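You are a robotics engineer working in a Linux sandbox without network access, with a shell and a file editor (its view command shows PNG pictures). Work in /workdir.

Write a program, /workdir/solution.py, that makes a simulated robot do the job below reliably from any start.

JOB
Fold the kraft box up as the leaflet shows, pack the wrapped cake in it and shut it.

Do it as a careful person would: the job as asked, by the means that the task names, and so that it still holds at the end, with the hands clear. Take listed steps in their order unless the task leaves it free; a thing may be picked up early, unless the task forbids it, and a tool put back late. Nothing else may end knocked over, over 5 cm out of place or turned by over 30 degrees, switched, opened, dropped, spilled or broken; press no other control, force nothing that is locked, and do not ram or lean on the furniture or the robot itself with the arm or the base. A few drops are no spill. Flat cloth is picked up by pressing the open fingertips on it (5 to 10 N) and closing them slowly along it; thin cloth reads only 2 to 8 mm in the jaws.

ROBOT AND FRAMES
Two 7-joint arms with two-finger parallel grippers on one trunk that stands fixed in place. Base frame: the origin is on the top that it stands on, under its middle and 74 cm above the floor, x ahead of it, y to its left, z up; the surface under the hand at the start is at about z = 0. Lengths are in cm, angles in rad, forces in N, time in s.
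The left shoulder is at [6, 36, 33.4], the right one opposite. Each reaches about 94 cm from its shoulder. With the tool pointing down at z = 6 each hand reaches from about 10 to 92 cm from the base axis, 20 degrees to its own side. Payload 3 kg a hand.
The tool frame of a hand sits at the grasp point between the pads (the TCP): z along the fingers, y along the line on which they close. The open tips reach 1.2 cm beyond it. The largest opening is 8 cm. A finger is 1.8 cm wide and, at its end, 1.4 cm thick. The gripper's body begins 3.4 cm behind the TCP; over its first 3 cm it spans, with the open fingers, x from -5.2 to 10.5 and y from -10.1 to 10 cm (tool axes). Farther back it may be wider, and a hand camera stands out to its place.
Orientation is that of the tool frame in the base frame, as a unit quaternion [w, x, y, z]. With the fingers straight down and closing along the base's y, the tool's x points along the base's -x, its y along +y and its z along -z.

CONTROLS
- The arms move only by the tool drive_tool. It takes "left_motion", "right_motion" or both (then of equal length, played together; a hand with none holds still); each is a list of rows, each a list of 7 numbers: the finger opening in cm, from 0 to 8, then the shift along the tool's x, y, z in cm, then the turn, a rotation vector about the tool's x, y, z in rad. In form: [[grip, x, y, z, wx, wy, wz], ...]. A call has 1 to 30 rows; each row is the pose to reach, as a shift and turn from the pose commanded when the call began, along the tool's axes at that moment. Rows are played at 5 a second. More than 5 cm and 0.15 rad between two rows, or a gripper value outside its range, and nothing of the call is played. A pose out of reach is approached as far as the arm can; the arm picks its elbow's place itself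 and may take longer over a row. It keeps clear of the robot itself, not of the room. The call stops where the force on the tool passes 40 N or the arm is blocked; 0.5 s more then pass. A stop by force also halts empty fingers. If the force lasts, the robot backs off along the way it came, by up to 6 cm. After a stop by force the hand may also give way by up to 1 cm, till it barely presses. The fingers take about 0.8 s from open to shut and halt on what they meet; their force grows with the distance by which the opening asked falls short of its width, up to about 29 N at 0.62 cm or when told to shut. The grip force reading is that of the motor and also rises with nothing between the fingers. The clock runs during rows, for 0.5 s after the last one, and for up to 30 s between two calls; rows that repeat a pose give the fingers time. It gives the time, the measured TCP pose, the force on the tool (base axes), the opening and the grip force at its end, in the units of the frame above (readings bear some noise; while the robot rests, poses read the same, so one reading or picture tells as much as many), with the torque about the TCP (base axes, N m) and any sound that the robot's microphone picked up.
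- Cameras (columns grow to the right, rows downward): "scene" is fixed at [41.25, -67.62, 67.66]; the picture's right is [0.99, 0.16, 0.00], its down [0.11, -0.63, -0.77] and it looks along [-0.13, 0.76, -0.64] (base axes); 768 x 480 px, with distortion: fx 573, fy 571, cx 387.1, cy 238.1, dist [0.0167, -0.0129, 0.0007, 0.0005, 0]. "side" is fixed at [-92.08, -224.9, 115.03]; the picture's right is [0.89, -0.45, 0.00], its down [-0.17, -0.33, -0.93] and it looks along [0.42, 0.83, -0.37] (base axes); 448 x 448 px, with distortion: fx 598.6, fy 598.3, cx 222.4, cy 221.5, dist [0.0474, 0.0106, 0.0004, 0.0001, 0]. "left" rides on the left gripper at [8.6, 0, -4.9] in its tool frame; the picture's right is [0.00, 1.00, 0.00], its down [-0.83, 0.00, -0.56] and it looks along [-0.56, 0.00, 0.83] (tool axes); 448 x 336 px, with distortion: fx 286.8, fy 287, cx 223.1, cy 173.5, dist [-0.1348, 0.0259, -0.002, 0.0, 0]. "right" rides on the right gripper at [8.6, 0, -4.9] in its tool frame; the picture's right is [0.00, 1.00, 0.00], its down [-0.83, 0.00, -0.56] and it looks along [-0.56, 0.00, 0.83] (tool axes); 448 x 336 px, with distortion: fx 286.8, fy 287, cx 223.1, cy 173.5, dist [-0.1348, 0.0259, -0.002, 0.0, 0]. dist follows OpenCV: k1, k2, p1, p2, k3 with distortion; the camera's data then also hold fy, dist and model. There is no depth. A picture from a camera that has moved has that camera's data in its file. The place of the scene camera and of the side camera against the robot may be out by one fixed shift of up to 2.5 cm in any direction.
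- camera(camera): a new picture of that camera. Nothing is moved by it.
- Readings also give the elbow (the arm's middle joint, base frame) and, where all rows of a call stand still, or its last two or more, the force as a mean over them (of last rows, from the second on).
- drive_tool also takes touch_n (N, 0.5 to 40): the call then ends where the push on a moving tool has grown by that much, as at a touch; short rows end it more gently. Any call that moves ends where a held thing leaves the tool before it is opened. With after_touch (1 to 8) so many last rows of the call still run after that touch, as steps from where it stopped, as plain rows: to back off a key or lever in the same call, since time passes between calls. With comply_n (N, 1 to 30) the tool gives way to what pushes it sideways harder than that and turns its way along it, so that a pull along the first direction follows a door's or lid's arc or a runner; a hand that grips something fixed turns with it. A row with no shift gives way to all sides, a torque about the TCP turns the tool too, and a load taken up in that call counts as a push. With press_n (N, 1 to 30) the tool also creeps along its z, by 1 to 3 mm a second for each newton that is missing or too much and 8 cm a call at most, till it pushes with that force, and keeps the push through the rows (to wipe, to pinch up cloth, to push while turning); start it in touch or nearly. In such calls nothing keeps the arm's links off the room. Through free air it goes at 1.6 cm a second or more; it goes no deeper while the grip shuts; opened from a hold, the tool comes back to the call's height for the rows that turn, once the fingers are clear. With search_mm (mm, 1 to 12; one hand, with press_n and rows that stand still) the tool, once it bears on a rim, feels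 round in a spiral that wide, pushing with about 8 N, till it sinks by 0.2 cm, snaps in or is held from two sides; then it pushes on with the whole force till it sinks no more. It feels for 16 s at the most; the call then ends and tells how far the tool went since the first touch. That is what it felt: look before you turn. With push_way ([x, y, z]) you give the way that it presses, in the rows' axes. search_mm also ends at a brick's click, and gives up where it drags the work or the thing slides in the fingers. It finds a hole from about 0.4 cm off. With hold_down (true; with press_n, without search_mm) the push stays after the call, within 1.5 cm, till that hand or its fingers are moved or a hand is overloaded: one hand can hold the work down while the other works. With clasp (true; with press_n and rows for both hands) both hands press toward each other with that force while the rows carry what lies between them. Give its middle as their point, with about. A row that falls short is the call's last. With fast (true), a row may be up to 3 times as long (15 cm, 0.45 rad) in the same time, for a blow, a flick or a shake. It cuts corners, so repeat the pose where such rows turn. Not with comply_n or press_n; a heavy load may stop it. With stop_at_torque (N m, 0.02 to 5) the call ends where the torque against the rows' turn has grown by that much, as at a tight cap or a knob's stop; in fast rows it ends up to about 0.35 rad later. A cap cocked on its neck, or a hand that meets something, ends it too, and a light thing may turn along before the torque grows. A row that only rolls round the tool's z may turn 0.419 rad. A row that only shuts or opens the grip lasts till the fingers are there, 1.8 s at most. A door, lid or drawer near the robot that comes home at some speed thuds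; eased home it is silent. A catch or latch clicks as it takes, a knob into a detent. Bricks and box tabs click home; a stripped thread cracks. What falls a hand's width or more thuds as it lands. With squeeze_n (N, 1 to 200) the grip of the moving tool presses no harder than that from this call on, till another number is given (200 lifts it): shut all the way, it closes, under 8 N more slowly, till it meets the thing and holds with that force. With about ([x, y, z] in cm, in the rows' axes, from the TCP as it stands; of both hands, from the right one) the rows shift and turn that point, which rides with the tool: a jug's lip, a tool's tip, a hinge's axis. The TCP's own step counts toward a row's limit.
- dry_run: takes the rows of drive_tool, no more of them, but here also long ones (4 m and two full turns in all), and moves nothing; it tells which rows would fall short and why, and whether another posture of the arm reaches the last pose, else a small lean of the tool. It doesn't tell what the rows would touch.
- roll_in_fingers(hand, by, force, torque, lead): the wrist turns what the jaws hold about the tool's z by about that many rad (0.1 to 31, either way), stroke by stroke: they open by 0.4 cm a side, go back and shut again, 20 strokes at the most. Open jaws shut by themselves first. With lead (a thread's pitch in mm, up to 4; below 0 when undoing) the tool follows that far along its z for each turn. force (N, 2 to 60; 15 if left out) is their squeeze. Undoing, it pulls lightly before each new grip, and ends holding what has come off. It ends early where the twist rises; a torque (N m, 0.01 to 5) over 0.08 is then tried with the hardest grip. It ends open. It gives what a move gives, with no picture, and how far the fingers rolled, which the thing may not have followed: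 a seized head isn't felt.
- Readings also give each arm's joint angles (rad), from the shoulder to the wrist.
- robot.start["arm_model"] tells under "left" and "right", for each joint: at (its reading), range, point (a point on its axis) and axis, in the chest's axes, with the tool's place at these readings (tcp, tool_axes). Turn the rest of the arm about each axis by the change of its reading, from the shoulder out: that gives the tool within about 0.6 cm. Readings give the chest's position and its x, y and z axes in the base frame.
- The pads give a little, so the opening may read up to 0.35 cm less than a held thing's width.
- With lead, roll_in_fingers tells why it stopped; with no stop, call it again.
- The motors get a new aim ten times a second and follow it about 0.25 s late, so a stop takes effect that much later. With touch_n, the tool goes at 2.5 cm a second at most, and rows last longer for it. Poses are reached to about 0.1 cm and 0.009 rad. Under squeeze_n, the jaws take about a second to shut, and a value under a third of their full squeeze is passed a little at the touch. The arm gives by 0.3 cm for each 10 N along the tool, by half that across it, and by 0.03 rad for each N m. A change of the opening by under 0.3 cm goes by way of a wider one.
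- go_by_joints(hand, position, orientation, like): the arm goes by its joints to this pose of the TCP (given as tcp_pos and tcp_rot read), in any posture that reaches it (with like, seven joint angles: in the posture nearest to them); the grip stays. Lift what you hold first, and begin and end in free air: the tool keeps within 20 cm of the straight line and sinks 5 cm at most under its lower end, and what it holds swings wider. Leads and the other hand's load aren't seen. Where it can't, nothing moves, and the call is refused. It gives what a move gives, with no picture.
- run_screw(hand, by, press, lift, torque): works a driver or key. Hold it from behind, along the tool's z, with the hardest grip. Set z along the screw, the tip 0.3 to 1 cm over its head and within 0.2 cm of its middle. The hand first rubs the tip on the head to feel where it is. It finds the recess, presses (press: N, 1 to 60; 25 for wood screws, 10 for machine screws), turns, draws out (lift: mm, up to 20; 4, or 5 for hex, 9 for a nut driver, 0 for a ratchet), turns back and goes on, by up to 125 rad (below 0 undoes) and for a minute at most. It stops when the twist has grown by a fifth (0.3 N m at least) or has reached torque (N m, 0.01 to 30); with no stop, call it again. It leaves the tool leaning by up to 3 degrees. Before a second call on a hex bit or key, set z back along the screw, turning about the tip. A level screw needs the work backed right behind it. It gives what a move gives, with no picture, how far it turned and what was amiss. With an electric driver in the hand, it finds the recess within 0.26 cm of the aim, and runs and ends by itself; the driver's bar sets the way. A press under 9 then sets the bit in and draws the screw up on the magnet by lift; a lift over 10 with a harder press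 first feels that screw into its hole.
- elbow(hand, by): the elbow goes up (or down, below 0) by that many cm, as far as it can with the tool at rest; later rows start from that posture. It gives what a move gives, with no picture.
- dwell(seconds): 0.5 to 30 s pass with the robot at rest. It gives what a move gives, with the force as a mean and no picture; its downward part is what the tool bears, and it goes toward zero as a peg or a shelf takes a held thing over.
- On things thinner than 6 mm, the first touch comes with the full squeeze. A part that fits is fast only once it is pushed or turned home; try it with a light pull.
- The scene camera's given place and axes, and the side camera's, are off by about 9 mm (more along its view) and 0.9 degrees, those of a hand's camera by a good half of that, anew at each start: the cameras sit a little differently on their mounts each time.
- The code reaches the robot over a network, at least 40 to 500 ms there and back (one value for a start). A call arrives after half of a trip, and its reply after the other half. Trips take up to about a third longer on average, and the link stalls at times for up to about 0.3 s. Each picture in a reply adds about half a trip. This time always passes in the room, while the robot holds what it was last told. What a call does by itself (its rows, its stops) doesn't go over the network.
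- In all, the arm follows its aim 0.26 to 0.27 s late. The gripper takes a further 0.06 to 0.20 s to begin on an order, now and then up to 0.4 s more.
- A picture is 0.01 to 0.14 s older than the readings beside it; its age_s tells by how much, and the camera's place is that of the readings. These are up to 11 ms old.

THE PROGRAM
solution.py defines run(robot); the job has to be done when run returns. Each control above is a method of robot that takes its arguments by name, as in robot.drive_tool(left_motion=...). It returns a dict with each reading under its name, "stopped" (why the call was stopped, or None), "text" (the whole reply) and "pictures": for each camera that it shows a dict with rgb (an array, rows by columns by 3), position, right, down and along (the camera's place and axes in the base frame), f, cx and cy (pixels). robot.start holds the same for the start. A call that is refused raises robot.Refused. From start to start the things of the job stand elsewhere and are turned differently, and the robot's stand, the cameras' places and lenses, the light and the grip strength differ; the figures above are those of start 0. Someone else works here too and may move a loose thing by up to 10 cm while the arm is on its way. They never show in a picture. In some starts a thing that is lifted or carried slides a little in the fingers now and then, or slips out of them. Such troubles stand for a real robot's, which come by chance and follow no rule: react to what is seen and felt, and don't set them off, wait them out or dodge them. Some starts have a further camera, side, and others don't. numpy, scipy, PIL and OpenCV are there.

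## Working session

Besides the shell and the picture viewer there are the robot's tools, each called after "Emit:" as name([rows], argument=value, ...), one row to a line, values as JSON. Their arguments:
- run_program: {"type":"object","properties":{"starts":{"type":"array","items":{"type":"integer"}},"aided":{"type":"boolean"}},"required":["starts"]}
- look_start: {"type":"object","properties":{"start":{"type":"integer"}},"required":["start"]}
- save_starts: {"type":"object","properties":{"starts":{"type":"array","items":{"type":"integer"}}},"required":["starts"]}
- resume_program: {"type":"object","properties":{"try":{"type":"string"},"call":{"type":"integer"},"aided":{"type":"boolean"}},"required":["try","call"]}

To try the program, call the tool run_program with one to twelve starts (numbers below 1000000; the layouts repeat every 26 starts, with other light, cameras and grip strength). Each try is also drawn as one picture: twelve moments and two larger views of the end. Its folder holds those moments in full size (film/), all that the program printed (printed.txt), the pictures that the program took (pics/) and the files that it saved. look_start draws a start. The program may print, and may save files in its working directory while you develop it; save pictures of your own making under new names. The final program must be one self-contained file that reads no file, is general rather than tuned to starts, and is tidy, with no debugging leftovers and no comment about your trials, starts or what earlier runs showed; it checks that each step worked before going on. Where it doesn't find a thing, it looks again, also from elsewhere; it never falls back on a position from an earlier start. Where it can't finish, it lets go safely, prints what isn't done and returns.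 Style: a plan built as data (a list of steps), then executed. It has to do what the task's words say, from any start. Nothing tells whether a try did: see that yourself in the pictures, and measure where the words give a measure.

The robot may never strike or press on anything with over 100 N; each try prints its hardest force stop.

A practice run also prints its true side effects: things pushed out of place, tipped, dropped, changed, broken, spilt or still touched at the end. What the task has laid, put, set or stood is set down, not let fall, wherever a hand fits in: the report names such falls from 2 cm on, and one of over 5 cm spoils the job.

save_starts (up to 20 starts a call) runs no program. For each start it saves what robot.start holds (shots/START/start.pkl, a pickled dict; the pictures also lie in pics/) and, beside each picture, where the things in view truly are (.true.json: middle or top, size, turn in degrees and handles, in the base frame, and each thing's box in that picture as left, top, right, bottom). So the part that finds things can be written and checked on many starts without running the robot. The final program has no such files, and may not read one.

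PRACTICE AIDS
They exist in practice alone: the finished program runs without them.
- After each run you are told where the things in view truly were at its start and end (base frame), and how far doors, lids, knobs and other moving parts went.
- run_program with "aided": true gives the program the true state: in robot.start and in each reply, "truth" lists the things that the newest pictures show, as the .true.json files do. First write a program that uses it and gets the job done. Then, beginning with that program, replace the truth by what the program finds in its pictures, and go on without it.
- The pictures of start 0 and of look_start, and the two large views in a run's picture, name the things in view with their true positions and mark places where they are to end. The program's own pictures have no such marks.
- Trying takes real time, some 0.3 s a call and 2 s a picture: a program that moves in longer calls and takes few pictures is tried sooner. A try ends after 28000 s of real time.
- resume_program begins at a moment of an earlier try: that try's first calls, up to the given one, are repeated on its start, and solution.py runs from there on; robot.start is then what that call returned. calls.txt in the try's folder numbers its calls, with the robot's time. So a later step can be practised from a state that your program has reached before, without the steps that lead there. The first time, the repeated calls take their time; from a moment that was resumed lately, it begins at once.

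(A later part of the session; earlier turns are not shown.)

```bash
cd /workdir; cat src/f_see.py; cat mk2.py t_a.py; cat lg.sh sm.py
```

```text
# ---------------------------------------------------------------- where to look from

LENS_AT, LENS = vec(8.6, 0, -4.9), np.c_[vec(0, 1, 0), vec(-0.829, 0, -0.559), vec(-0.559, 0, 0.829)]
BODY = np.array(
    [(x, 0, z, 5.6) for x in (0, -7) for z in (3, 8)] + [(-0.4 * (z - 8), 0, z, 3.2) for z in range(12, 90, 4)]
    + [(x, 36 * s, z, 9.8) for s in BOTH for x in (-1, 6) for z in (3, 9)]
    + [(6, 36 * s, z, 8.5) for s in BOTH for z in (17, 25, 33)])


def hidden(eye, points, spheres):
    """Which points lie behind any of the spheres (x, y, z, radius) as seen from the eye."""
    rays, centres = points - eye, spheres[:, :3] - eye
    nearest = unit(rays) @ centres.T
    along = np.clip(nearest, 0, norm(rays, axis=-1, keepdims=True))
    return (dot(centres, centres).T - 2 * along * nearest + along ** 2 < spheres[:, 3] ** 2).any(-1)


def blockers(arms, hand):
    """The spheres of the robot that may come into the view of a hand's camera."""
    spheres = [np.c_[S, RADII][len(HAND) + 2 if name == hand else 0:] for name, S in arms.items()]
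    return np.concatenate([BODY, *spheres])


def finger_spheres(p, R, opening):
    joints = np.array([(0, s * (opening / 2 + y), z) for s in BOTH for y, z in ((0.7, 0.4), (0.9, -0.7), (1.4, -1.9), (1.9, -3.2))])
    return np.c_[p + joints @ R.T, np.full(len(joints), 1.35)]


def viewpoints(target, distances):
    """Tool poses that aim a hand's camera at a target from above."""
    for yaw, tilt, distance in product(range(0, 360, 20), (-20, 0, 17, 32), distances):
        R = yawed(rad(yaw)) @ tool(-UP, EU) @ turn(rad(tilt) * EV)
        yield target - R @ (LENS_AT + distance * LENS @ vec(0, -0.1, 1)), R


def in_sight(p, R, points, spheres):
    """Which points a hand's camera sees from a tool pose."""
    eye = p + R @ LENS_AT
    x, y, z = ((points - eye) @ R @ LENS).T
    return (abs(x) < 0.8 * z) & (y > -0.6 * z) & (y < 0.35 * z) & ~hidden(eye, points, spheres)


# ---------------------------------------------------------------- finding things in pictures

CANVAS = 500, 380
MIDDLE = (vec(*CANVAS) - 1) / 2
CARD_WARMTH = 0.19


class Camera:
    """What is learnt about a hand's camera: how it sits on its mount, and how warm the table looks to it."""

    def __init__(self):
        self.mount, self.table = np.zeros(6), 0.0


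class View:
    """A picture without distortion, as warmth (red against green), which shadows hardly change; the robot is blanked out."""

    def __init__(self, camera, picture, spheres):
        self.camera, self.f, self.eye = camera, picture['f'], vec(*picture['position'])
        self.axes = np.array([picture[name] for name in ('right', 'down', 'along')], float).T
        lens = np.array([[self.f, 0, picture['cx']], [0, picture['fy'], picture['cy']], [0, 0, 1]])
        ideal = np.array([[self.f, 0, MIDDLE[0]], [0, self.f, MIDDLE[1]], [0, 0, 1]])
        maps = cv2.initUndistortRectifyMap(lens, vec(*picture['dist']), None, ideal, CANVAS, cv2.CV_32FC1)
        rgb = cv2.GaussianBlur(np.asarray(picture['rgb'], np.float32), (0, 0), 0.7)
        logs = np.log(cv2.remap(rgb, *maps, cv2.INTER_LINEAR, borderValue=(np.nan,) * 3) + 6)
        pixels = np.stack(np.meshgrid(*(np.arange(1.5, n, 4) for n in CANVAS)), -1)
        rays = np.dstack([(pixels - MIDDLE) / self.f, np.ones(pixels.shape[:2])]) @ self.axes.T
        ground = self.eye + rays * self.eye[2] / np.maximum(-rays[..., 2:], 0.1)
        covered = hidden(self.eye, ground.reshape(-1, 3), spheres).reshape(pixels.shape[:2])
        logs[covered.repeat(4, 0).repeat(4, 1)] = np.nan
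        self.warmth = logs[..., 0] - logs[..., 1]

    def shade(self, level=0.0, gain=1.0, limit=np.inf):
        """Warmth above a level, on a scale with the table at 0, card at 1, the cake near 3 and the tray near -4."""
        return np.clip(gain * ((self.warmth - self.camera.table) / CARD_WARMTH - level), -limit, limit)

    def pixels(self, points):
        mount = self.camera.mount
        X = (points - self.eye - self.axes @ mount[:3]) @ (self.axes @ turn(mount[3:]))
        return self.f * X[..., :2] / np.maximum(X[..., 2:], 0.5) + MIDDLE

    def at(self, image, points):
        return sample(image, self.pixels(points), 0)


def sample(image, pixels, order=1):
    return ndimage.map_coordinates(image, [pixels[..., 1], pixels[..., 0]], order=order, cval=np.nan)


def filled(outlines):
    mask = np.zeros(CANVAS[::-1], np.float32)
    for outline in outlines:
        cv2.fillPoly(mask, [np.int32(np.clip(outline, -2e4, 2e4) * 8)], 1, shift=3)
    return mask


def search(views, pattern, centre, spans, steps):
    """The place near centre at which a pattern (points, weights, level, gain) scores best, and that score per sighting."""
    points, weights, level, gain = pattern
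    images, steps = [view.shade(level, gain, 1) for view in views], vec(*steps)
    ticks = [np.arange(-(span // step), span // step + 1) * step for span, step in zip(spans, steps)]
    places = centre + np.stack(np.meshgrid(*ticks), -1).reshape(-1, 3)
    for level in range(1, 6):
        P = placed(places, points)
        scores = sum(np.nan_to_num(view.at(values, P)) @ weights for view, values in zip(views, images))
        best = places[np.argsort(-scores)[:240 // level ** 2]]
        places = (best[:, None] + np.array(list(product((-1, 0, 1), repeat=3))) * steps / 2 ** level).reshape(-1, 3)
    centre = best[0]
    seen = sum(np.isfinite(view.at(values, placed(centre, points))) @ abs(weights) for view, values in zip(views, images))
    return centre, scores.max() / (seen + 0.2 * abs(weights).sum())


def edge_weights(polygons):
    """A matrix that turns the corners of polygons into points along their edges, and where each polygon's points end."""
    blocks = []
    for corners in polygons:
        own = np.eye(len(corners))
        counts = np.ceil(norm(np.roll(corners, -1, 0) - corners, axis=1) / 0.7).astype(int)
        blocks.append(np.concatenate([np.linspace(a, b, n, endpoint=False) for a, b, n in zip(own, np.roll(own, -1, 0), counts)]))
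    return block_diag(*blocks), np.cumsum([len(block) for block in blocks])[:-1]


def outline_errors(view, image, pixels, ends, reach):
    """The points on a shape's outline, their outward normals, and how far out the picture's edge lies (nan: none found)."""
    outlines = np.split(pixels, ends)
    normals = unit(np.concatenate([np.roll(o, -1, 0) - o for o in outlines])) @ [[0, 1], [-1, 0]]
    mask = filled(outlines)
    side = sample(mask, pixels - 2.5 * normals, 0) - sample(mask, pixels + 2.5 * normals, 0)
    chosen = np.flatnonzero((abs(side) > 0.5) & np.isfinite(sample(image, pixels)))
    normals = normals[chosen] * side[chosen, None]
    profile = sample(image, pixels[chosen, None] + np.arange(-reach - 3.5, reach + 4)[:, None] * normals[:, None])
    drops = profile[:, :-1] - profile[:, 1:]
    windows = np.nan_to_num(np.lib.stride_tricks.sliding_window_view(drops, 7, 1), nan=-9)
    offsets = np.arange(-reach, reach + 1)
    heights = windows @ vec(0.4, 0.8, 1, 1, 1, 0.8, 0.4)
    best = (np.minimum(heights, 0.9) * (1 - 0.5 * abs(offsets) / reach) + 0.1 * windows[..., 3]).argmax(1)
    rows = np.arange(len(chosen))
    mass = np.maximum(windows[rows, best], 0) ** 2
    errors = offsets[best] + mass @ np.arange(-3, 4) / (mass.sum(1) + 1e-9)
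    return chosen, normals, np.where(heights[rows, best] > 0.3, errors, np.nan)


def fit(views, shape, guess, doubt, level=0, sign=1, reaches=(24, 16, 10, 7, 5, 4, 4)):
    """Fit the outline of the polygons shape(x) to the edges of something warm (or cold, by sign).

    Gives x, how uncertain it is, and the share of the outline in view that lies on such an edge."""
    weights, ends = edge_weights(shape(guess))
    images = [view.shade(level, sign, 1.3) for view in views]

    def project(x):
        points = weights @ np.concatenate(shape(x))
        return [view.pixels(points) for view in views]

    x = guess
    for reach in reaches:
        nudged = [project(x + 0.01 * step) for step in np.diag(doubt)]
        slopes, errors = [], []
        for k, pixels in enumerate(project(x)):
            chosen, normals, found = outline_errors(views[k], images[k], pixels, ends, reach)
            slopes.append(np.array([((moved[k] - pixels)[chosen] * normals).sum(1) for moved in nudged]).T / 0.01)
            errors.append(found)
        slopes, errors = np.concatenate(slopes), np.concatenate(errors)
        J, e, step = slopes[np.isfinite(errors)], errors[np.isfinite(errors)], np.zeros(len(x))
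        for _ in range(5):
            trust = 0.1 / (1 + ((e - J @ step) / (0.3 * reach)) ** 2) ** 2 / max(1, reach / 7) ** 2
            spread = np.linalg.inv(J.T @ (trust[:, None] * J) + np.eye(len(x)))
            step = spread @ (J.T @ (trust * e) + (guess - x) / doubt)
        x = x + doubt * step
    shape(x)
    return x, doubt * np.sqrt(np.diag(spread)), (abs(e - J @ step) < 2.5).sum() / (len(errors) + 5)


def block(size, place):
    """The faces of a block at place (x, y, yaw, height of its underside)."""
    low, high = (np.c_[rect(-size[0] / 2, size[0] / 2, -size[1] / 2, size[1] / 2), np.full(4, place[3] + z)] for z in (0, size[2]))
    return [placed(place[:3], face) for face in (high, *(np.array([low[i - 1], low[i], high[i], high[i - 1]]) for i in range(4)))]


def pattern(inside, outside, level, gain):
    """Points that should lie above a level of warmth, and points that should not."""
    return np.array([*inside, *outside]), np.r_[np.ones(len(inside)), np.full(len(outside), -len(inside) / max(len(outside), 1))], level, gain


def ring(u, v, z):
    return np.pad(around(rect(-u, u, -v, v), 3), ((0, 0), (0, 1)), constant_values=z)


def on_leaflet(us, heights):
    return [(u, 13.9 * h - LEAFLET[1] / 2, h * LEAFLET[2]) for u in us for h in heights]


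def card_pattern(angles):
    points = np.concatenate([c.mean(0) + k * (around(c, 2) - c.mean(0)) for c in folded(angles).values() for k in (0.85, 0.4)])
    return pattern(points[np.unique(np.round(points / 3.5), axis=0, return_index=True)[1]], [], 0.62, 5)


TRAY_PATTERN = pattern(ring(5.6, 8.6, 0.9), ring(8, 11, 0), -1.5, -1)
CAKE_PATTERN = pattern([(u, v, 4.8) for u in (-1.8, 0, 1.8) for v in (-5.3, -3.3, 3.3, 5.3)],
                       [*ring(4.5, 8, 4), *((u, v, 4.8) for u in (-1.8, 0, 1.8) for v in (-1, 1))], 1.5, 1)
LEAFLET_PATTERN = pattern(
    on_leaflet((-15, -12, -1.5, 1.5, 12, 15), (0.13, 0.23, 0.42, 0.5, 0.73, 0.77)),
    on_leaflet((-20, -6.8, 6.8, 20), (0.18, 0.46, 0.8)) + on_leaflet((-13.5, 0, 13.5), (0.02, 0.32, 0.62, 0.94)), 0.45, 2)


def fit_box(views, place, angles, doubt=(1.5, 1.5, 0.07)):
    """Fit the box's place and creases; the score grows with the card that the outline covers and the edges that agree."""
    names = list(PANELS)[1:]
    loose = [10 if name in angles and name[0] not in ('outer', 'top', 'inner') else 2 for name in names]

    def shape(x):
        return [placed(x[:3], corners) for corners in folded(dict(zip(names, x[3:]))).values()]

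    x, spread, agreement = fit(views, shape, np.r_[place, [angles.get(name, 0) for name in names]], np.r_[doubt, loose])
    covered = sum(np.nansum(view.shade(0.62, 5, 1) * filled([view.pixels(around(c, 1)) for c in shape(x)])) for view in views)
    return dict(score=covered / 1e4 + agreement, agreement=agreement, place=x[:3], spread=spread[:3] @ [1, 1, 12],
                angles=dict(zip(names, x[3:])))


def calibrate(views, cameras, place):
    """Fit the flat blank's place together with the cameras' seats on their mounts."""
    def shape(x):
        for camera, mount in zip(cameras, x[3:].reshape(-1, 6)):
            camera.mount = mount
        return [placed(x[:3], corners) for corners in folded({}).values()]

    seats = np.tile(np.repeat([0.4, 0.007], 3), len(cameras))
    x, _, agreement = fit(views, shape, np.r_[place, 0 * seats], np.r_[2, 2, 0.1, seats])
    return x[:3], agreement


def find_tray(views, centre, spans, least):
    """The tray's place, or None if it is not in view."""
    place, sure = search(views, TRAY_PATTERN, centre, (*spans, np.pi / 2), (2.5, 2.5, rad(18)))
    DEBUG.log('    tray %.2f' % sure, (place * [1, 1, 57.3]).round(1))
    if sure > least:
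        return fit(views, partial(block, TRAY), np.r_[place, 0], vec(1.5, 1.5, 0.15, 0.1), 0, -1)[0][:3]


def fit_cake(views, place, floor):
    """How well the brown top of the cake, on both sides of its label, fits near a place; and where."""
    def shape(x):
        return [placed(x[:3], np.c_[rect(-2.68, 2.68, s * 1.92, s * 6.15), np.full(4, x[3])]) for s in BOTH]

    x, _, agreement = fit(views, shape, np.r_[place, floor + CAKE[2]], vec(1.5, 1.5, 0.15, 0.1), 1.5)
    return agreement, x[:3]


def map_room(views, card):
    """The room as the pictures show it, or None where a thing is missing; card: points of the blank."""
    leaflet, sure = search(views, LEAFLET_PATTERN, vec(10, 0, 0), (60, 48, np.pi), (3, 3, rad(10)))
    tray = find_tray(views, vec(15, 0, 0), (33, 84), 0.45)
    DEBUG.log('   map_room leaflet %.2f' % sure)
    if sure < 0.25 or tray is None:
        return None
    xs, ys, behind = np.arange(-60, 81.0), np.arange(-110, 111.0), np.sign(leaflet[0])
    ground = np.dstack([*np.meshgrid(xs, ys, indexing='ij'), np.zeros((len(xs), len(ys)))])
    shades = np.array([view.at(view.shade(), ground) for view in views])
    plain = np.where(abs(shades - 0.2) < 0.55, shades, np.nan)
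    rise = np.convolve(median(plain[:, :, 45:-45].swapaxes(0, 1)), behind * vec(-1, -1, -1, 0, 1, 1, 1), 'same')
    front = xs[np.argmax(np.where((behind * xs < -2) & (behind * xs > -45), rise, -9))]
    back = behind * (behind * placed(leaflet, ring(*LEAFLET[:2] / 2, 0))[:, 0]).max()
    strip = (xs > min(front, back) + 2) & (xs < max(front, back))
    wall = median(shades[:, strip].transpose(2, 0, 1)) < -0.25
    left, right = (min(abs(ys[wall & (s * ys > 60)]), default=110) - 2 for s in BOTH)
    things = {'leaflet': (leaflet, LEAFLET), 'tray': (tray, TRAY), 'cake': (tray, CAKE + TRAY_FLOOR * UP)}
    odd = strip[:, None] & (abs(ys) < np.where(ys > 0, left, right)) & (np.fmin.reduce(shades) > 0.6) & (cKDTree(card).query(ground)[0] > 5)
    odd &= (block_gap(ground, tray, TRAY) > 2) & (block_gap(ground, leaflet, LEAFLET) > 4)
    odd = ndimage.binary_dilation(ndimage.binary_opening(odd, iterations=2), np.ones((5, 5)))
    for k, (rows, columns) in enumerate(ndimage.find_objects(ndimage.label(odd)[0])):
        x, y = xs[rows], ys[columns]
        things[k] = vec(x.mean(), y.mean(), 0), vec(len(x) - 2, len(y) - 2, 2.5)
    low, high = sorted([back, -85 * behind])
    return Room((low, -right), (high, left), sorted([front, back]), things)


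def median(rows):
    """The median of what is known in each row; 0 where nothing is."""
    return np.array([np.median(known) if len(known := row[np.isfinite(row)]) else 0 for row in rows])
import sys,glob,base64,pickle
# mk2.py main.py [run call [move index]]
s=''.join(open(f).read() for f in sorted(glob.glob('src/[a-x]_*.py')))+'\n'
a=sys.argv[2:]; ck=None
if a:
    C=pickle.load(open(glob.glob('runs/%s*/ck.pkl'%a[0].replace(':','_start'))[0],'rb')); n=int(a[1])
    if n not in C: print(sorted(C))
    print(pickle.loads(C[n])[5:]); ck=base64.b64encode(C[n]).decode(),n,int(a[2]) if a[2:] else None
import os
s+='CHEAT=%r\n'%bool(os.environ.get('CHEAT'))+'CK=%r\n'%(ck,)+open(sys.argv[1]).read()
open('solution.py','w').write(s); compile(s,'solution.py','exec')
import base64,os,traceback,time
def run(robot):
    DEBUG.reply(robot.start,0); job=Job(robot); first=0; mid=None; DEBUG.cheat=CHEAT
    try:
        if CK:
            d,cams,clicks,job.rig.aim,room,first,mid=pickle.loads(base64.b64decode(CK[0])); DEBUG.n=CK[1]; job.__dict__.update(d); job.rig.clicks=clicks or 0
            for h in SIDE: job.cameras[h].__dict__.update(cams[h])
            job.room.__dict__.update(room); DEBUG.state(job,'resume')
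        else: job.survey()
        for k,(name,*step) in list(enumerate(PLAN))[first:]:
            DEBUG.step=k
            if mid:
                j=dict(step[0](job.state,*mid[0]),choice=mid[0]); job.execute(j,mid[1],mid[2] if CK[2] is None else CK[2]); mid=None
                if step[0] is not lower_cake: job.confirm(j)
            job.perform(*step)
        DEBUG.log('DONE'); job.let_go(); job.park(*SIDE)
    except (Failed,Stop) as e: DEBUG.log('GAVE UP',e)
    except Exception: DEBUG.log('CRASH',traceback.format_exc())
    DEBUG.log('  ALL',' '.join('%s=%.0f'%(SHORT[n[10:]],x['now']) for n,x in sorted(DEBUG.T.items()) if n[10:] in SHORT and abs(x['now'])>0.7),'cpu %.0f'%time.process_time(),'t %.0f'%job.rig.last['time_s'],'calls',DEBUG.n)
#!/bin/bash
# lg.sh run:start range
sed -n "$2p" runs/${1/:/_start}/log.txt | grep -v "   travel " | sed 's/np.float64//g; s/np.int64//g; s/  */ /g; s/\([0-9]\)\.\([] ]\)/\1\2/g; s/ t=[0-9]*//; s/ t0 / /; s/hand out of reach, approached as far as the arm can//' | python3 -c "
import sys,re
last={}
for l in sys.stdin:
    l=l.rstrip()
    if '|' in l and ' q3 ' in l:
        a,b=l.split('|',1); bx=b[b.index('box'):] if 'box' in b else b[b.index('q3'):]
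        d=dict(re.findall(r'(\w+)=(-?\d+)',b)); ch=' '.join(k+'='+v for k,v in d.items() if abs(int(v)-int(last.get(k,0)))>2)
        for k,v in d.items():
            if abs(int(v)-int(last.get(k,0)))>2: last[k]=v
        l=a+'| '+ch+' '+(bx if '$3' else re.sub(' ?q3.*','',bx))
    print(l[:230])
"
import sys,glob,re,os
# sm.py [run] : failures per start, with the lines before
n=sys.argv[1] if sys.argv[1:] else sorted(os.listdir('runs'))[-1][:3]; ctx=int(sys.argv[2]) if sys.argv[2:] else 1
for d in sorted(glob.glob('runs/%s_*'%n)):
    L=[re.sub(r' q3 .*| +(?= )|np.float64|np.int64','',l.rstrip()) for l in open(d+'/log.txt')]; step=''; print('##',d[9:],len(L),'lines')
    for i,l in enumerate(L):
        if l.startswith('CK'): step=l
        if l.startswith(('FAILED','GAVE','CRASH','DONE','EXCUSED')):
            print(' ',i+1,step,'>',l[:150])
            if l.startswith('CRASH'): print('     ',*L[-5:-1],sep='\n      ')
            elif l.startswith(('FAILED','GAVE UP ')) and l!='GAVE UP':
                for k in L[max(0,i-ctx):i]:
                    if not k.startswith('FAILED'): print('       ',k[:190])
        elif '!!' in l and re.search('leant|struck|knock|thud|touch(ed|es)|moved by|Someone',l): print(' ',i+1,step,l[:150])
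```

```bash
cd /workdir; ./lg.sh 067:54 255,330 1 | cut -c1-260; grep -n "" runs/067_start54/calls.txt | sed -n 365,410p | cut -c1-200
```

```text
 fits find *6.73/0.88 6.69/0.89 6.70/0.89 sd 0.18 err [-0.04 0.06 -0.34] rw+9 lw+7 F-7
CK 348 roll_side {'front': 80, 'tuck': 55, ('front ear', 1): 81, ('front ear', -1): 81, 'back': 64, 'lid': -77, ('back ear', 1): 81, ('back ear', -1): 81}
== right ((1, 25, -1), 1, 1) spare 2.2 [(('left', ('tuck', 1, 25, -1)), array([ 21., -5., 346]))]
 tray 0.70 [11.9 18.6 94.2]
 cake 0.89 [-0.03 -0.17 0.2 ]
355 slid l [ 4.2 20.7 12.5] F [ 0 1 -0] g=0.16 | B=75 F=87 lbe=73 lw=-7 L=-71 rbe=78 rfe=81 rw=-9 T=64 box [-0.1 1.2 -0.3] q3 0.00 -0.00 gap 41.0 real 40.7 dev 2.0 0.1
355 slid l [ 4.2 20.7 12.5] F [ 0 1 -0] g=0.16 |  box [-0.1 1.2 -0.3] q3 0.00 -0.00 gap 41.0 real 40.7 dev 2.0 0.1
 fits find *6.92/0.90 sd 0.17 err [-0.01 0.08 0.02] rw+9 lw+7
 room here 1.9
358 go l [ 1 19.3 19 ] F [ 1 0 -1] g=0.16 | B=82 lfe=80 L=-64 T=55 box [0.4 0.2 0 ] t10 q3 0.06 0.02 gap 10.2 real 9.5 dev 2.3 0.4
359 travel r [23.7 -0 12 ] F [-0 -0 -0] g=7.97 |  box [0.4 0.2 0 ] t10 q3 0.06 0.15 gap 15.5 real 15.5 dev 2.3 0.1
361 settle r [21.6 -0 7.6] F [-0 -0 -1] g=7.97 |  box [0.4 0.1 0 ] t10 q3 0.06 0.17 gap 12.9 real 12.9 dev 2.3 0.3
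362 go r [18.4 0.1 4.8] F [ 0 1 -0] g=7.97 |  box [0.4 0.1 0 ] t10 q3 0.06 0.20 gap 9.8 real 9.9 dev 2.3 0.5
363 go r [16.5 0.1 9.7] F [0 0 0] g=7.98 | ri=7 ro=25 rt=7 box [0 0.4 0 ] t2 q3 0.01 0.23 gap 6.4 real 6.3 dev 1.7 0.3
364 go r [14.1 -0.1 11.9] F [ 0 -1 -0] g=7.98 | ro=40 box [0.1 0.2 1 ] t1 q3 0.01 0.26 gap 5.6 real 4.9 dev 1.6 1.0
365 go r [11.5 0 13.5] F [-0 0 -1] g=7.15 | rbe=82 rfe=84 ro=56 box [0.1 0.1 1 ] t1 q3 0.01 0.28 gap 4.7 real 3.8 dev 1.6 1.6
366 go r [ 8.5 0 14 ] F [1 1 0] g=6.26 | F=84 L=-61 rbe=87 rfe=87 ro=74 box [0.1 0.1 1 ] q3 0.01 0.32 gap 4.4 real 3.3 dev 1.6 2.3
367 go r [ 5.7 -0 13.3] F [ 2 -0 0] g=5.42 | rbe=90 rfe=90 ro=90 box [0.2 0.1 1 ] q3 0.01 0.35 gap 4.9 real 3.5 dev 1.6 2.8
368 go r [ 3.7 -0.1 11.8] F [ 1 -0 1] g=4.15 | rbe=93 rfe=94 ri=14 rt=39 box [0.4 0.2 1 ] q3 0.01 0.38 gap 5.4 real 4.2 dev 1.6 2.7
369 wait r [ 3.7 -0.1 11.7] F [ 1 -1 0] g=4.07 | rt=42 box [0.3 0.2 1 ] q3 0.01 0.38 gap 5.4 real 4.2 dev 1.6 2.7
370 go r [23.8 0.1 8 ] F [-0 -0 -0] g=6.97 | rbe=80 rfe=82 ri=1 ro=47 rt=20 box [0.1 0.2 0 ] q3 0.01 0.17 gap 14.1 real 14.2 dev 1.6 1.0
371 go r [19.2 0.2 8.4] F [ 0 -1 -0] g=6.97 | ro=52 box [0.1 0.2 0 ] q3 0.01 0.21 gap 10.2 real 10.4 dev 1.6 0.9
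372 go r [15.5 0.1 9.2] F [-0 1 -0] g=6.93 | rbe=85 rfe=86 ro=69 box [0.1 0.2 0 ] q3 0.01 0.24 gap 7.8 real 7.9 dev 1.6 0.7
373 go r [12.5 0 8.9] F [ 0 -0 0] g=6.97 | rbe=88 ro=83 rt=25 box [0.1 0.2 0 ] q3 0.01 0.28 gap 5.8 real 5.8 dev 1.6 0.6
374 go r [ 9 -0.2 8.5] F [ 1 0 -0] g=5.73 | rbe=91 rfe=91 ri=8 ro=90 rt=35 box [0.3 0.2 1 ] q3 0.01 0.31 gap 4.7 real 4.9 dev 1.6 1.1
375 go r [ 7.5 -0.1 7.6] F [ 0 -0 2] g=5.27 | rbe=94 rfe=94 ri=18 rt=67 box [0.4 0.1 1 ] q3 0.01 0.36 gap 3.2 real 3.2 dev 1.6 0.1
376 go r [ 7.1 -0.1 5.9] F [ 1 -0 1] g=4.67 | ri=47 rt=74 box [0.1 0 1 ] q3 0.01 0.37 gap 5.2 real 4.9 dev 1.6 0.7
377 go r [ 7.5 -0.1 4.8] F [-1 0 1] g=3.60 | rbe=89 rfe=89 ri=71 box [-0.1 0.2 0 ] q3 0.01 0.25 gap 6.5 real 6.5 dev 1.7 0.3
378 go r [ 8 -0.1 4.4] F [-0 -0 1] g=1.87 | ri=93 box [-0.1 0.2 0 ] q3 0.01 -0.12 gap 6.2 real 6.2 dev 1.7 0.3
379 squeezed r [ 8.5 -0 4.6] F [-0 0 -0] g=0.58 | ri=108 box [-0.1 0.1 0 ] q3 0.01 -0.02 gap 6.3 real 6.4 dev 1.7 0.1
 ?? arms 6.1 2/18 | l body 16.6 #15 at [25 15 26] q [ 0.63 -0.11 0.01 2.67 0.48 0.97 -0.02] | r body 8.5 #22 at [ 17 -10 25] q [ 0.88 0.24 -0.01 2.81 -0 0.09 -0.46]
381 pushed r [8.4 0 4.1] F [-0 1 1] g=0.70 |  box [ 0 -0 0] q3 0.01 -0.01 gap 6.2 real 6.1 dev 1.7 0.1
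383 squeezed r [ 8.4 -0.1 4.6] F [ 1 -1 -1] g=0.61 |  box [-0 0.2 0 ] t1 q3 0.01 -0.01 gap 6.2 real 6.1 dev 1.6 0.1
 ?? arms 6.0 2/18 | l body 16.7 #15 at [25 15 26] q [ 0.63 -0.12 0.01 2.67 0.48 0.97 -0.02] | r body 8.7 #22 at [ 18 -10 25] q [ 0.85 0.24 0.01 2.81 -0 0.1 -0.47]
385 pushed r [8.5 0 4.1] F [-2 1 1] g=0.76 | ri=105 box [-0.1 0.1 0 ] q3 0.01 0.01 gap 6.1 real 6.0 dev 1.7 0.1
387 squeezed r [ 8.4 -0.1 4.6] F [-1 -0 0] g=0.61 | L=-65 box [ 0 -0 0] q3 0.01 0.01 gap 6.3 real 6.2 dev 1.7 0.0
 ?? arms 6.0 2/18 | l body 16.7 #15 at [25 15 26] q [ 0.63 -0.11 0.01 2.67 0.48 0.97 -0.02] | r body 8.7 #22 at [ 18 -10 25] q [ 0.85 0.24 0.01 2.81 -0 0.09 -0.46]
389 pushed r [8.4 0.1 4.1] F [-1 -2 4] g=0.74 | B=85 box [-0 -0.2 0 ] q3 0.01 0.01 gap 6.1 real 6.0 dev 1.7 0.1
FAILED the tabs did not click
 fits find 7.46/0.53 7.04/0.55 7.10/0.55 8.76/0.71 7.96/0.56 7.46/0.53 7.04/0.55 7.10/0.55 *8.76/0.72 7.97/0.57 sd 0.19 err [-0.04 0.04 -0.31] rw+9 rt-11 lw+7
CK 397 roll_side {'front': 83, 'tuck': 54, ('front ear', 1): 81, ('front ear', -1): 81, 'back': 63, 'lid': -75, ('back ear', 1): 81, ('back ear', -1): 81, ('outer', 1): 50, ('top', 1): 30, ('inner', 1): 60}
== right ((0, 0, -1), 1, 1) spare 2.3 [(('right', ('tuck', 1, 25, -1)), array([ 23., -9., 336])), (('left', ('tuck', 0, 0, -1)), array([ 21., -9., 696]))]
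 tray 0.59 [11 18.2 96.3]
 cake 0.89 [ 0.04 -0 0.19]
 fits glance *7.37/0.78 sd 0.45 err [-0.12 0.19 -0.45] rw+9 lw+7 lbe+7 rt-11
406 take1 r [ 4.3 24.7 7.9] F [-0 0 -0] g=0.17 | B=60 L=-73 rbe=78 rfe=82 ri=65 ro=49 rt=41 T=77 box [-0.2 -0.6 -0.4] t2 q3 -0.00 0.01 gap 12.8 real 12.7 dev 0.1 0.2
409 take3 r [ 4.3 20.7 12.6] F [-1 -1 -0] g=0.15 | B=74 T=66 box [-0.1 1.5 0.6] q3 -0.00 0.02 gap 15.9 real 15.8 dev 0.1 0.5
410 slid r [ 4.3 20.6 12.6] F [-0 -1 -0] g=0.15 |  box [-0.1 1.6 -0.3] q3 -0.00 -0.03 gap 20.7 real 20.4 dev 0.1 1.2
 fits find *6.83/0.85 sd 0.21 err [-0.02 0.14 -0.1 ] rt-11 rw+9 lbe+7 lw+7
 fits glance *6.80/0.51 sd 0.57 err [-0.03 0.23 0.08] lw+7 rw+9 lbe+8 rt-11
 fits find *5.53/0.63 5.52/0.62 sd 0.39 err [ 0.32 0.24 -0.43] rt-11 rw+9 lbe+7 lw+7
 fits find 11.49/0.71 *11.49/0.71 sd 0.18 err [0.05 0.25 0.13] rt-10 rw+9 lw+7
428 take1 l [-0.1 24.6 6.5] F [-0 -1 -0] g=0.19 | B=58 L=-69 T=79 box [-0.1 -0.5 0.1] t7 q3 0.01 0.00 gap 34.7 real 42.0 dev 14.9 0.0
432 take3 l [ 0.1 20.6 12.2] F [-1 1 -0] g=0.14 | B=77 L=-74 T=64 box [-0.1 1 0.1] q3 0.07 0.00 gap 37.5 real 37.2 dev 2.7 0.0
 mend 3.0 bow 0.4 [ 0.73 -0.03 -0.76 0.02 -0.14 -0.07 0.09]
435 slid l [ 0.1 20.5 12.3] F [ 0 -1 1] g=0.14 |  box [-0.2 1.1 -0.3] q3 -0.55 0.00 gap 36.8 real 36.7 dev 0.6 0.0
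435 slid l [ 0.1 20.5 12.3] F [ 0 -1 1] g=0.14 |  box [-0.2 1.1 -0.3] q3 -0.55 0.00 gap 36.8 real 36.7 dev 0.6 0.0
 fits find *5.42/0.82 sd 0.20 err [ 0.08 0.01 -0.66] lw+7 rw+9 lbe+7 rt-11
 room here 1.5
438 go l [-0.4 19.1 16.3] F [-1 -1 0] g=0.14 | L=-64 T=57 box [ 0.2 0.6 -0.7] t3 q3 -0.37 -0.07 gap 17.6 real 17.6 dev 0.7 0.7
365:365 721.0 s drive_tool
366:366 722.8 s drive_tool
367:367 724.4 s drive_tool
368:368 725.5 s drive_tool
369:369 728.2 s dwell
370:370 731.0 s drive_tool
371:371 732.5 s drive_tool
372:372 733.8 s drive_tool
373:373 735.0 s drive_tool
374:374 736.5 s drive_tool
375:375 737.7 s drive_tool
376:376 738.8 s drive_tool
377:377 740.4 s drive_tool
378:378 741.6 s drive_tool
379:379 743.1 s drive_tool
380:380 744.9 s drive_tool
381:381 747.4 s drive_tool
382:382 748.3 s drive_tool
383:383 749.8 s drive_tool
384:384 751.6 s drive_tool
385:385 754.4 s drive_tool
386:386 755.2 s drive_tool
387:387 756.7 s drive_tool
388:388 758.6 s drive_tool
389:389 761.6 s drive_tool
390:390 762.5 s drive_tool
391:391 764.8 s drive_tool
392:392 767.0 s drive_tool
393:393 770.1 s drive_tool
394:394 771.1 s drive_tool
395:395 772.5 s go_by_joints
396:396 773.9 s drive_tool
397:397 774.1 s camera
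398:398 781.2 s go_by_joints
399:399 782.6 s drive_tool
400:400 782.7 s camera
401:401 785.5 s go_by_joints
402:402 788.9 s go_by_joints
403:403 790.3 s drive_tool
404:404 790.4 s camera
405:405 791.9 s drive_tool
406:406 796.3 s drive_tool
407:407 799.0 s drive_tool
408:408 800.1 s drive_tool
409:409 801.5 s drive_tool
410:410 802.7 s drive_tool
```

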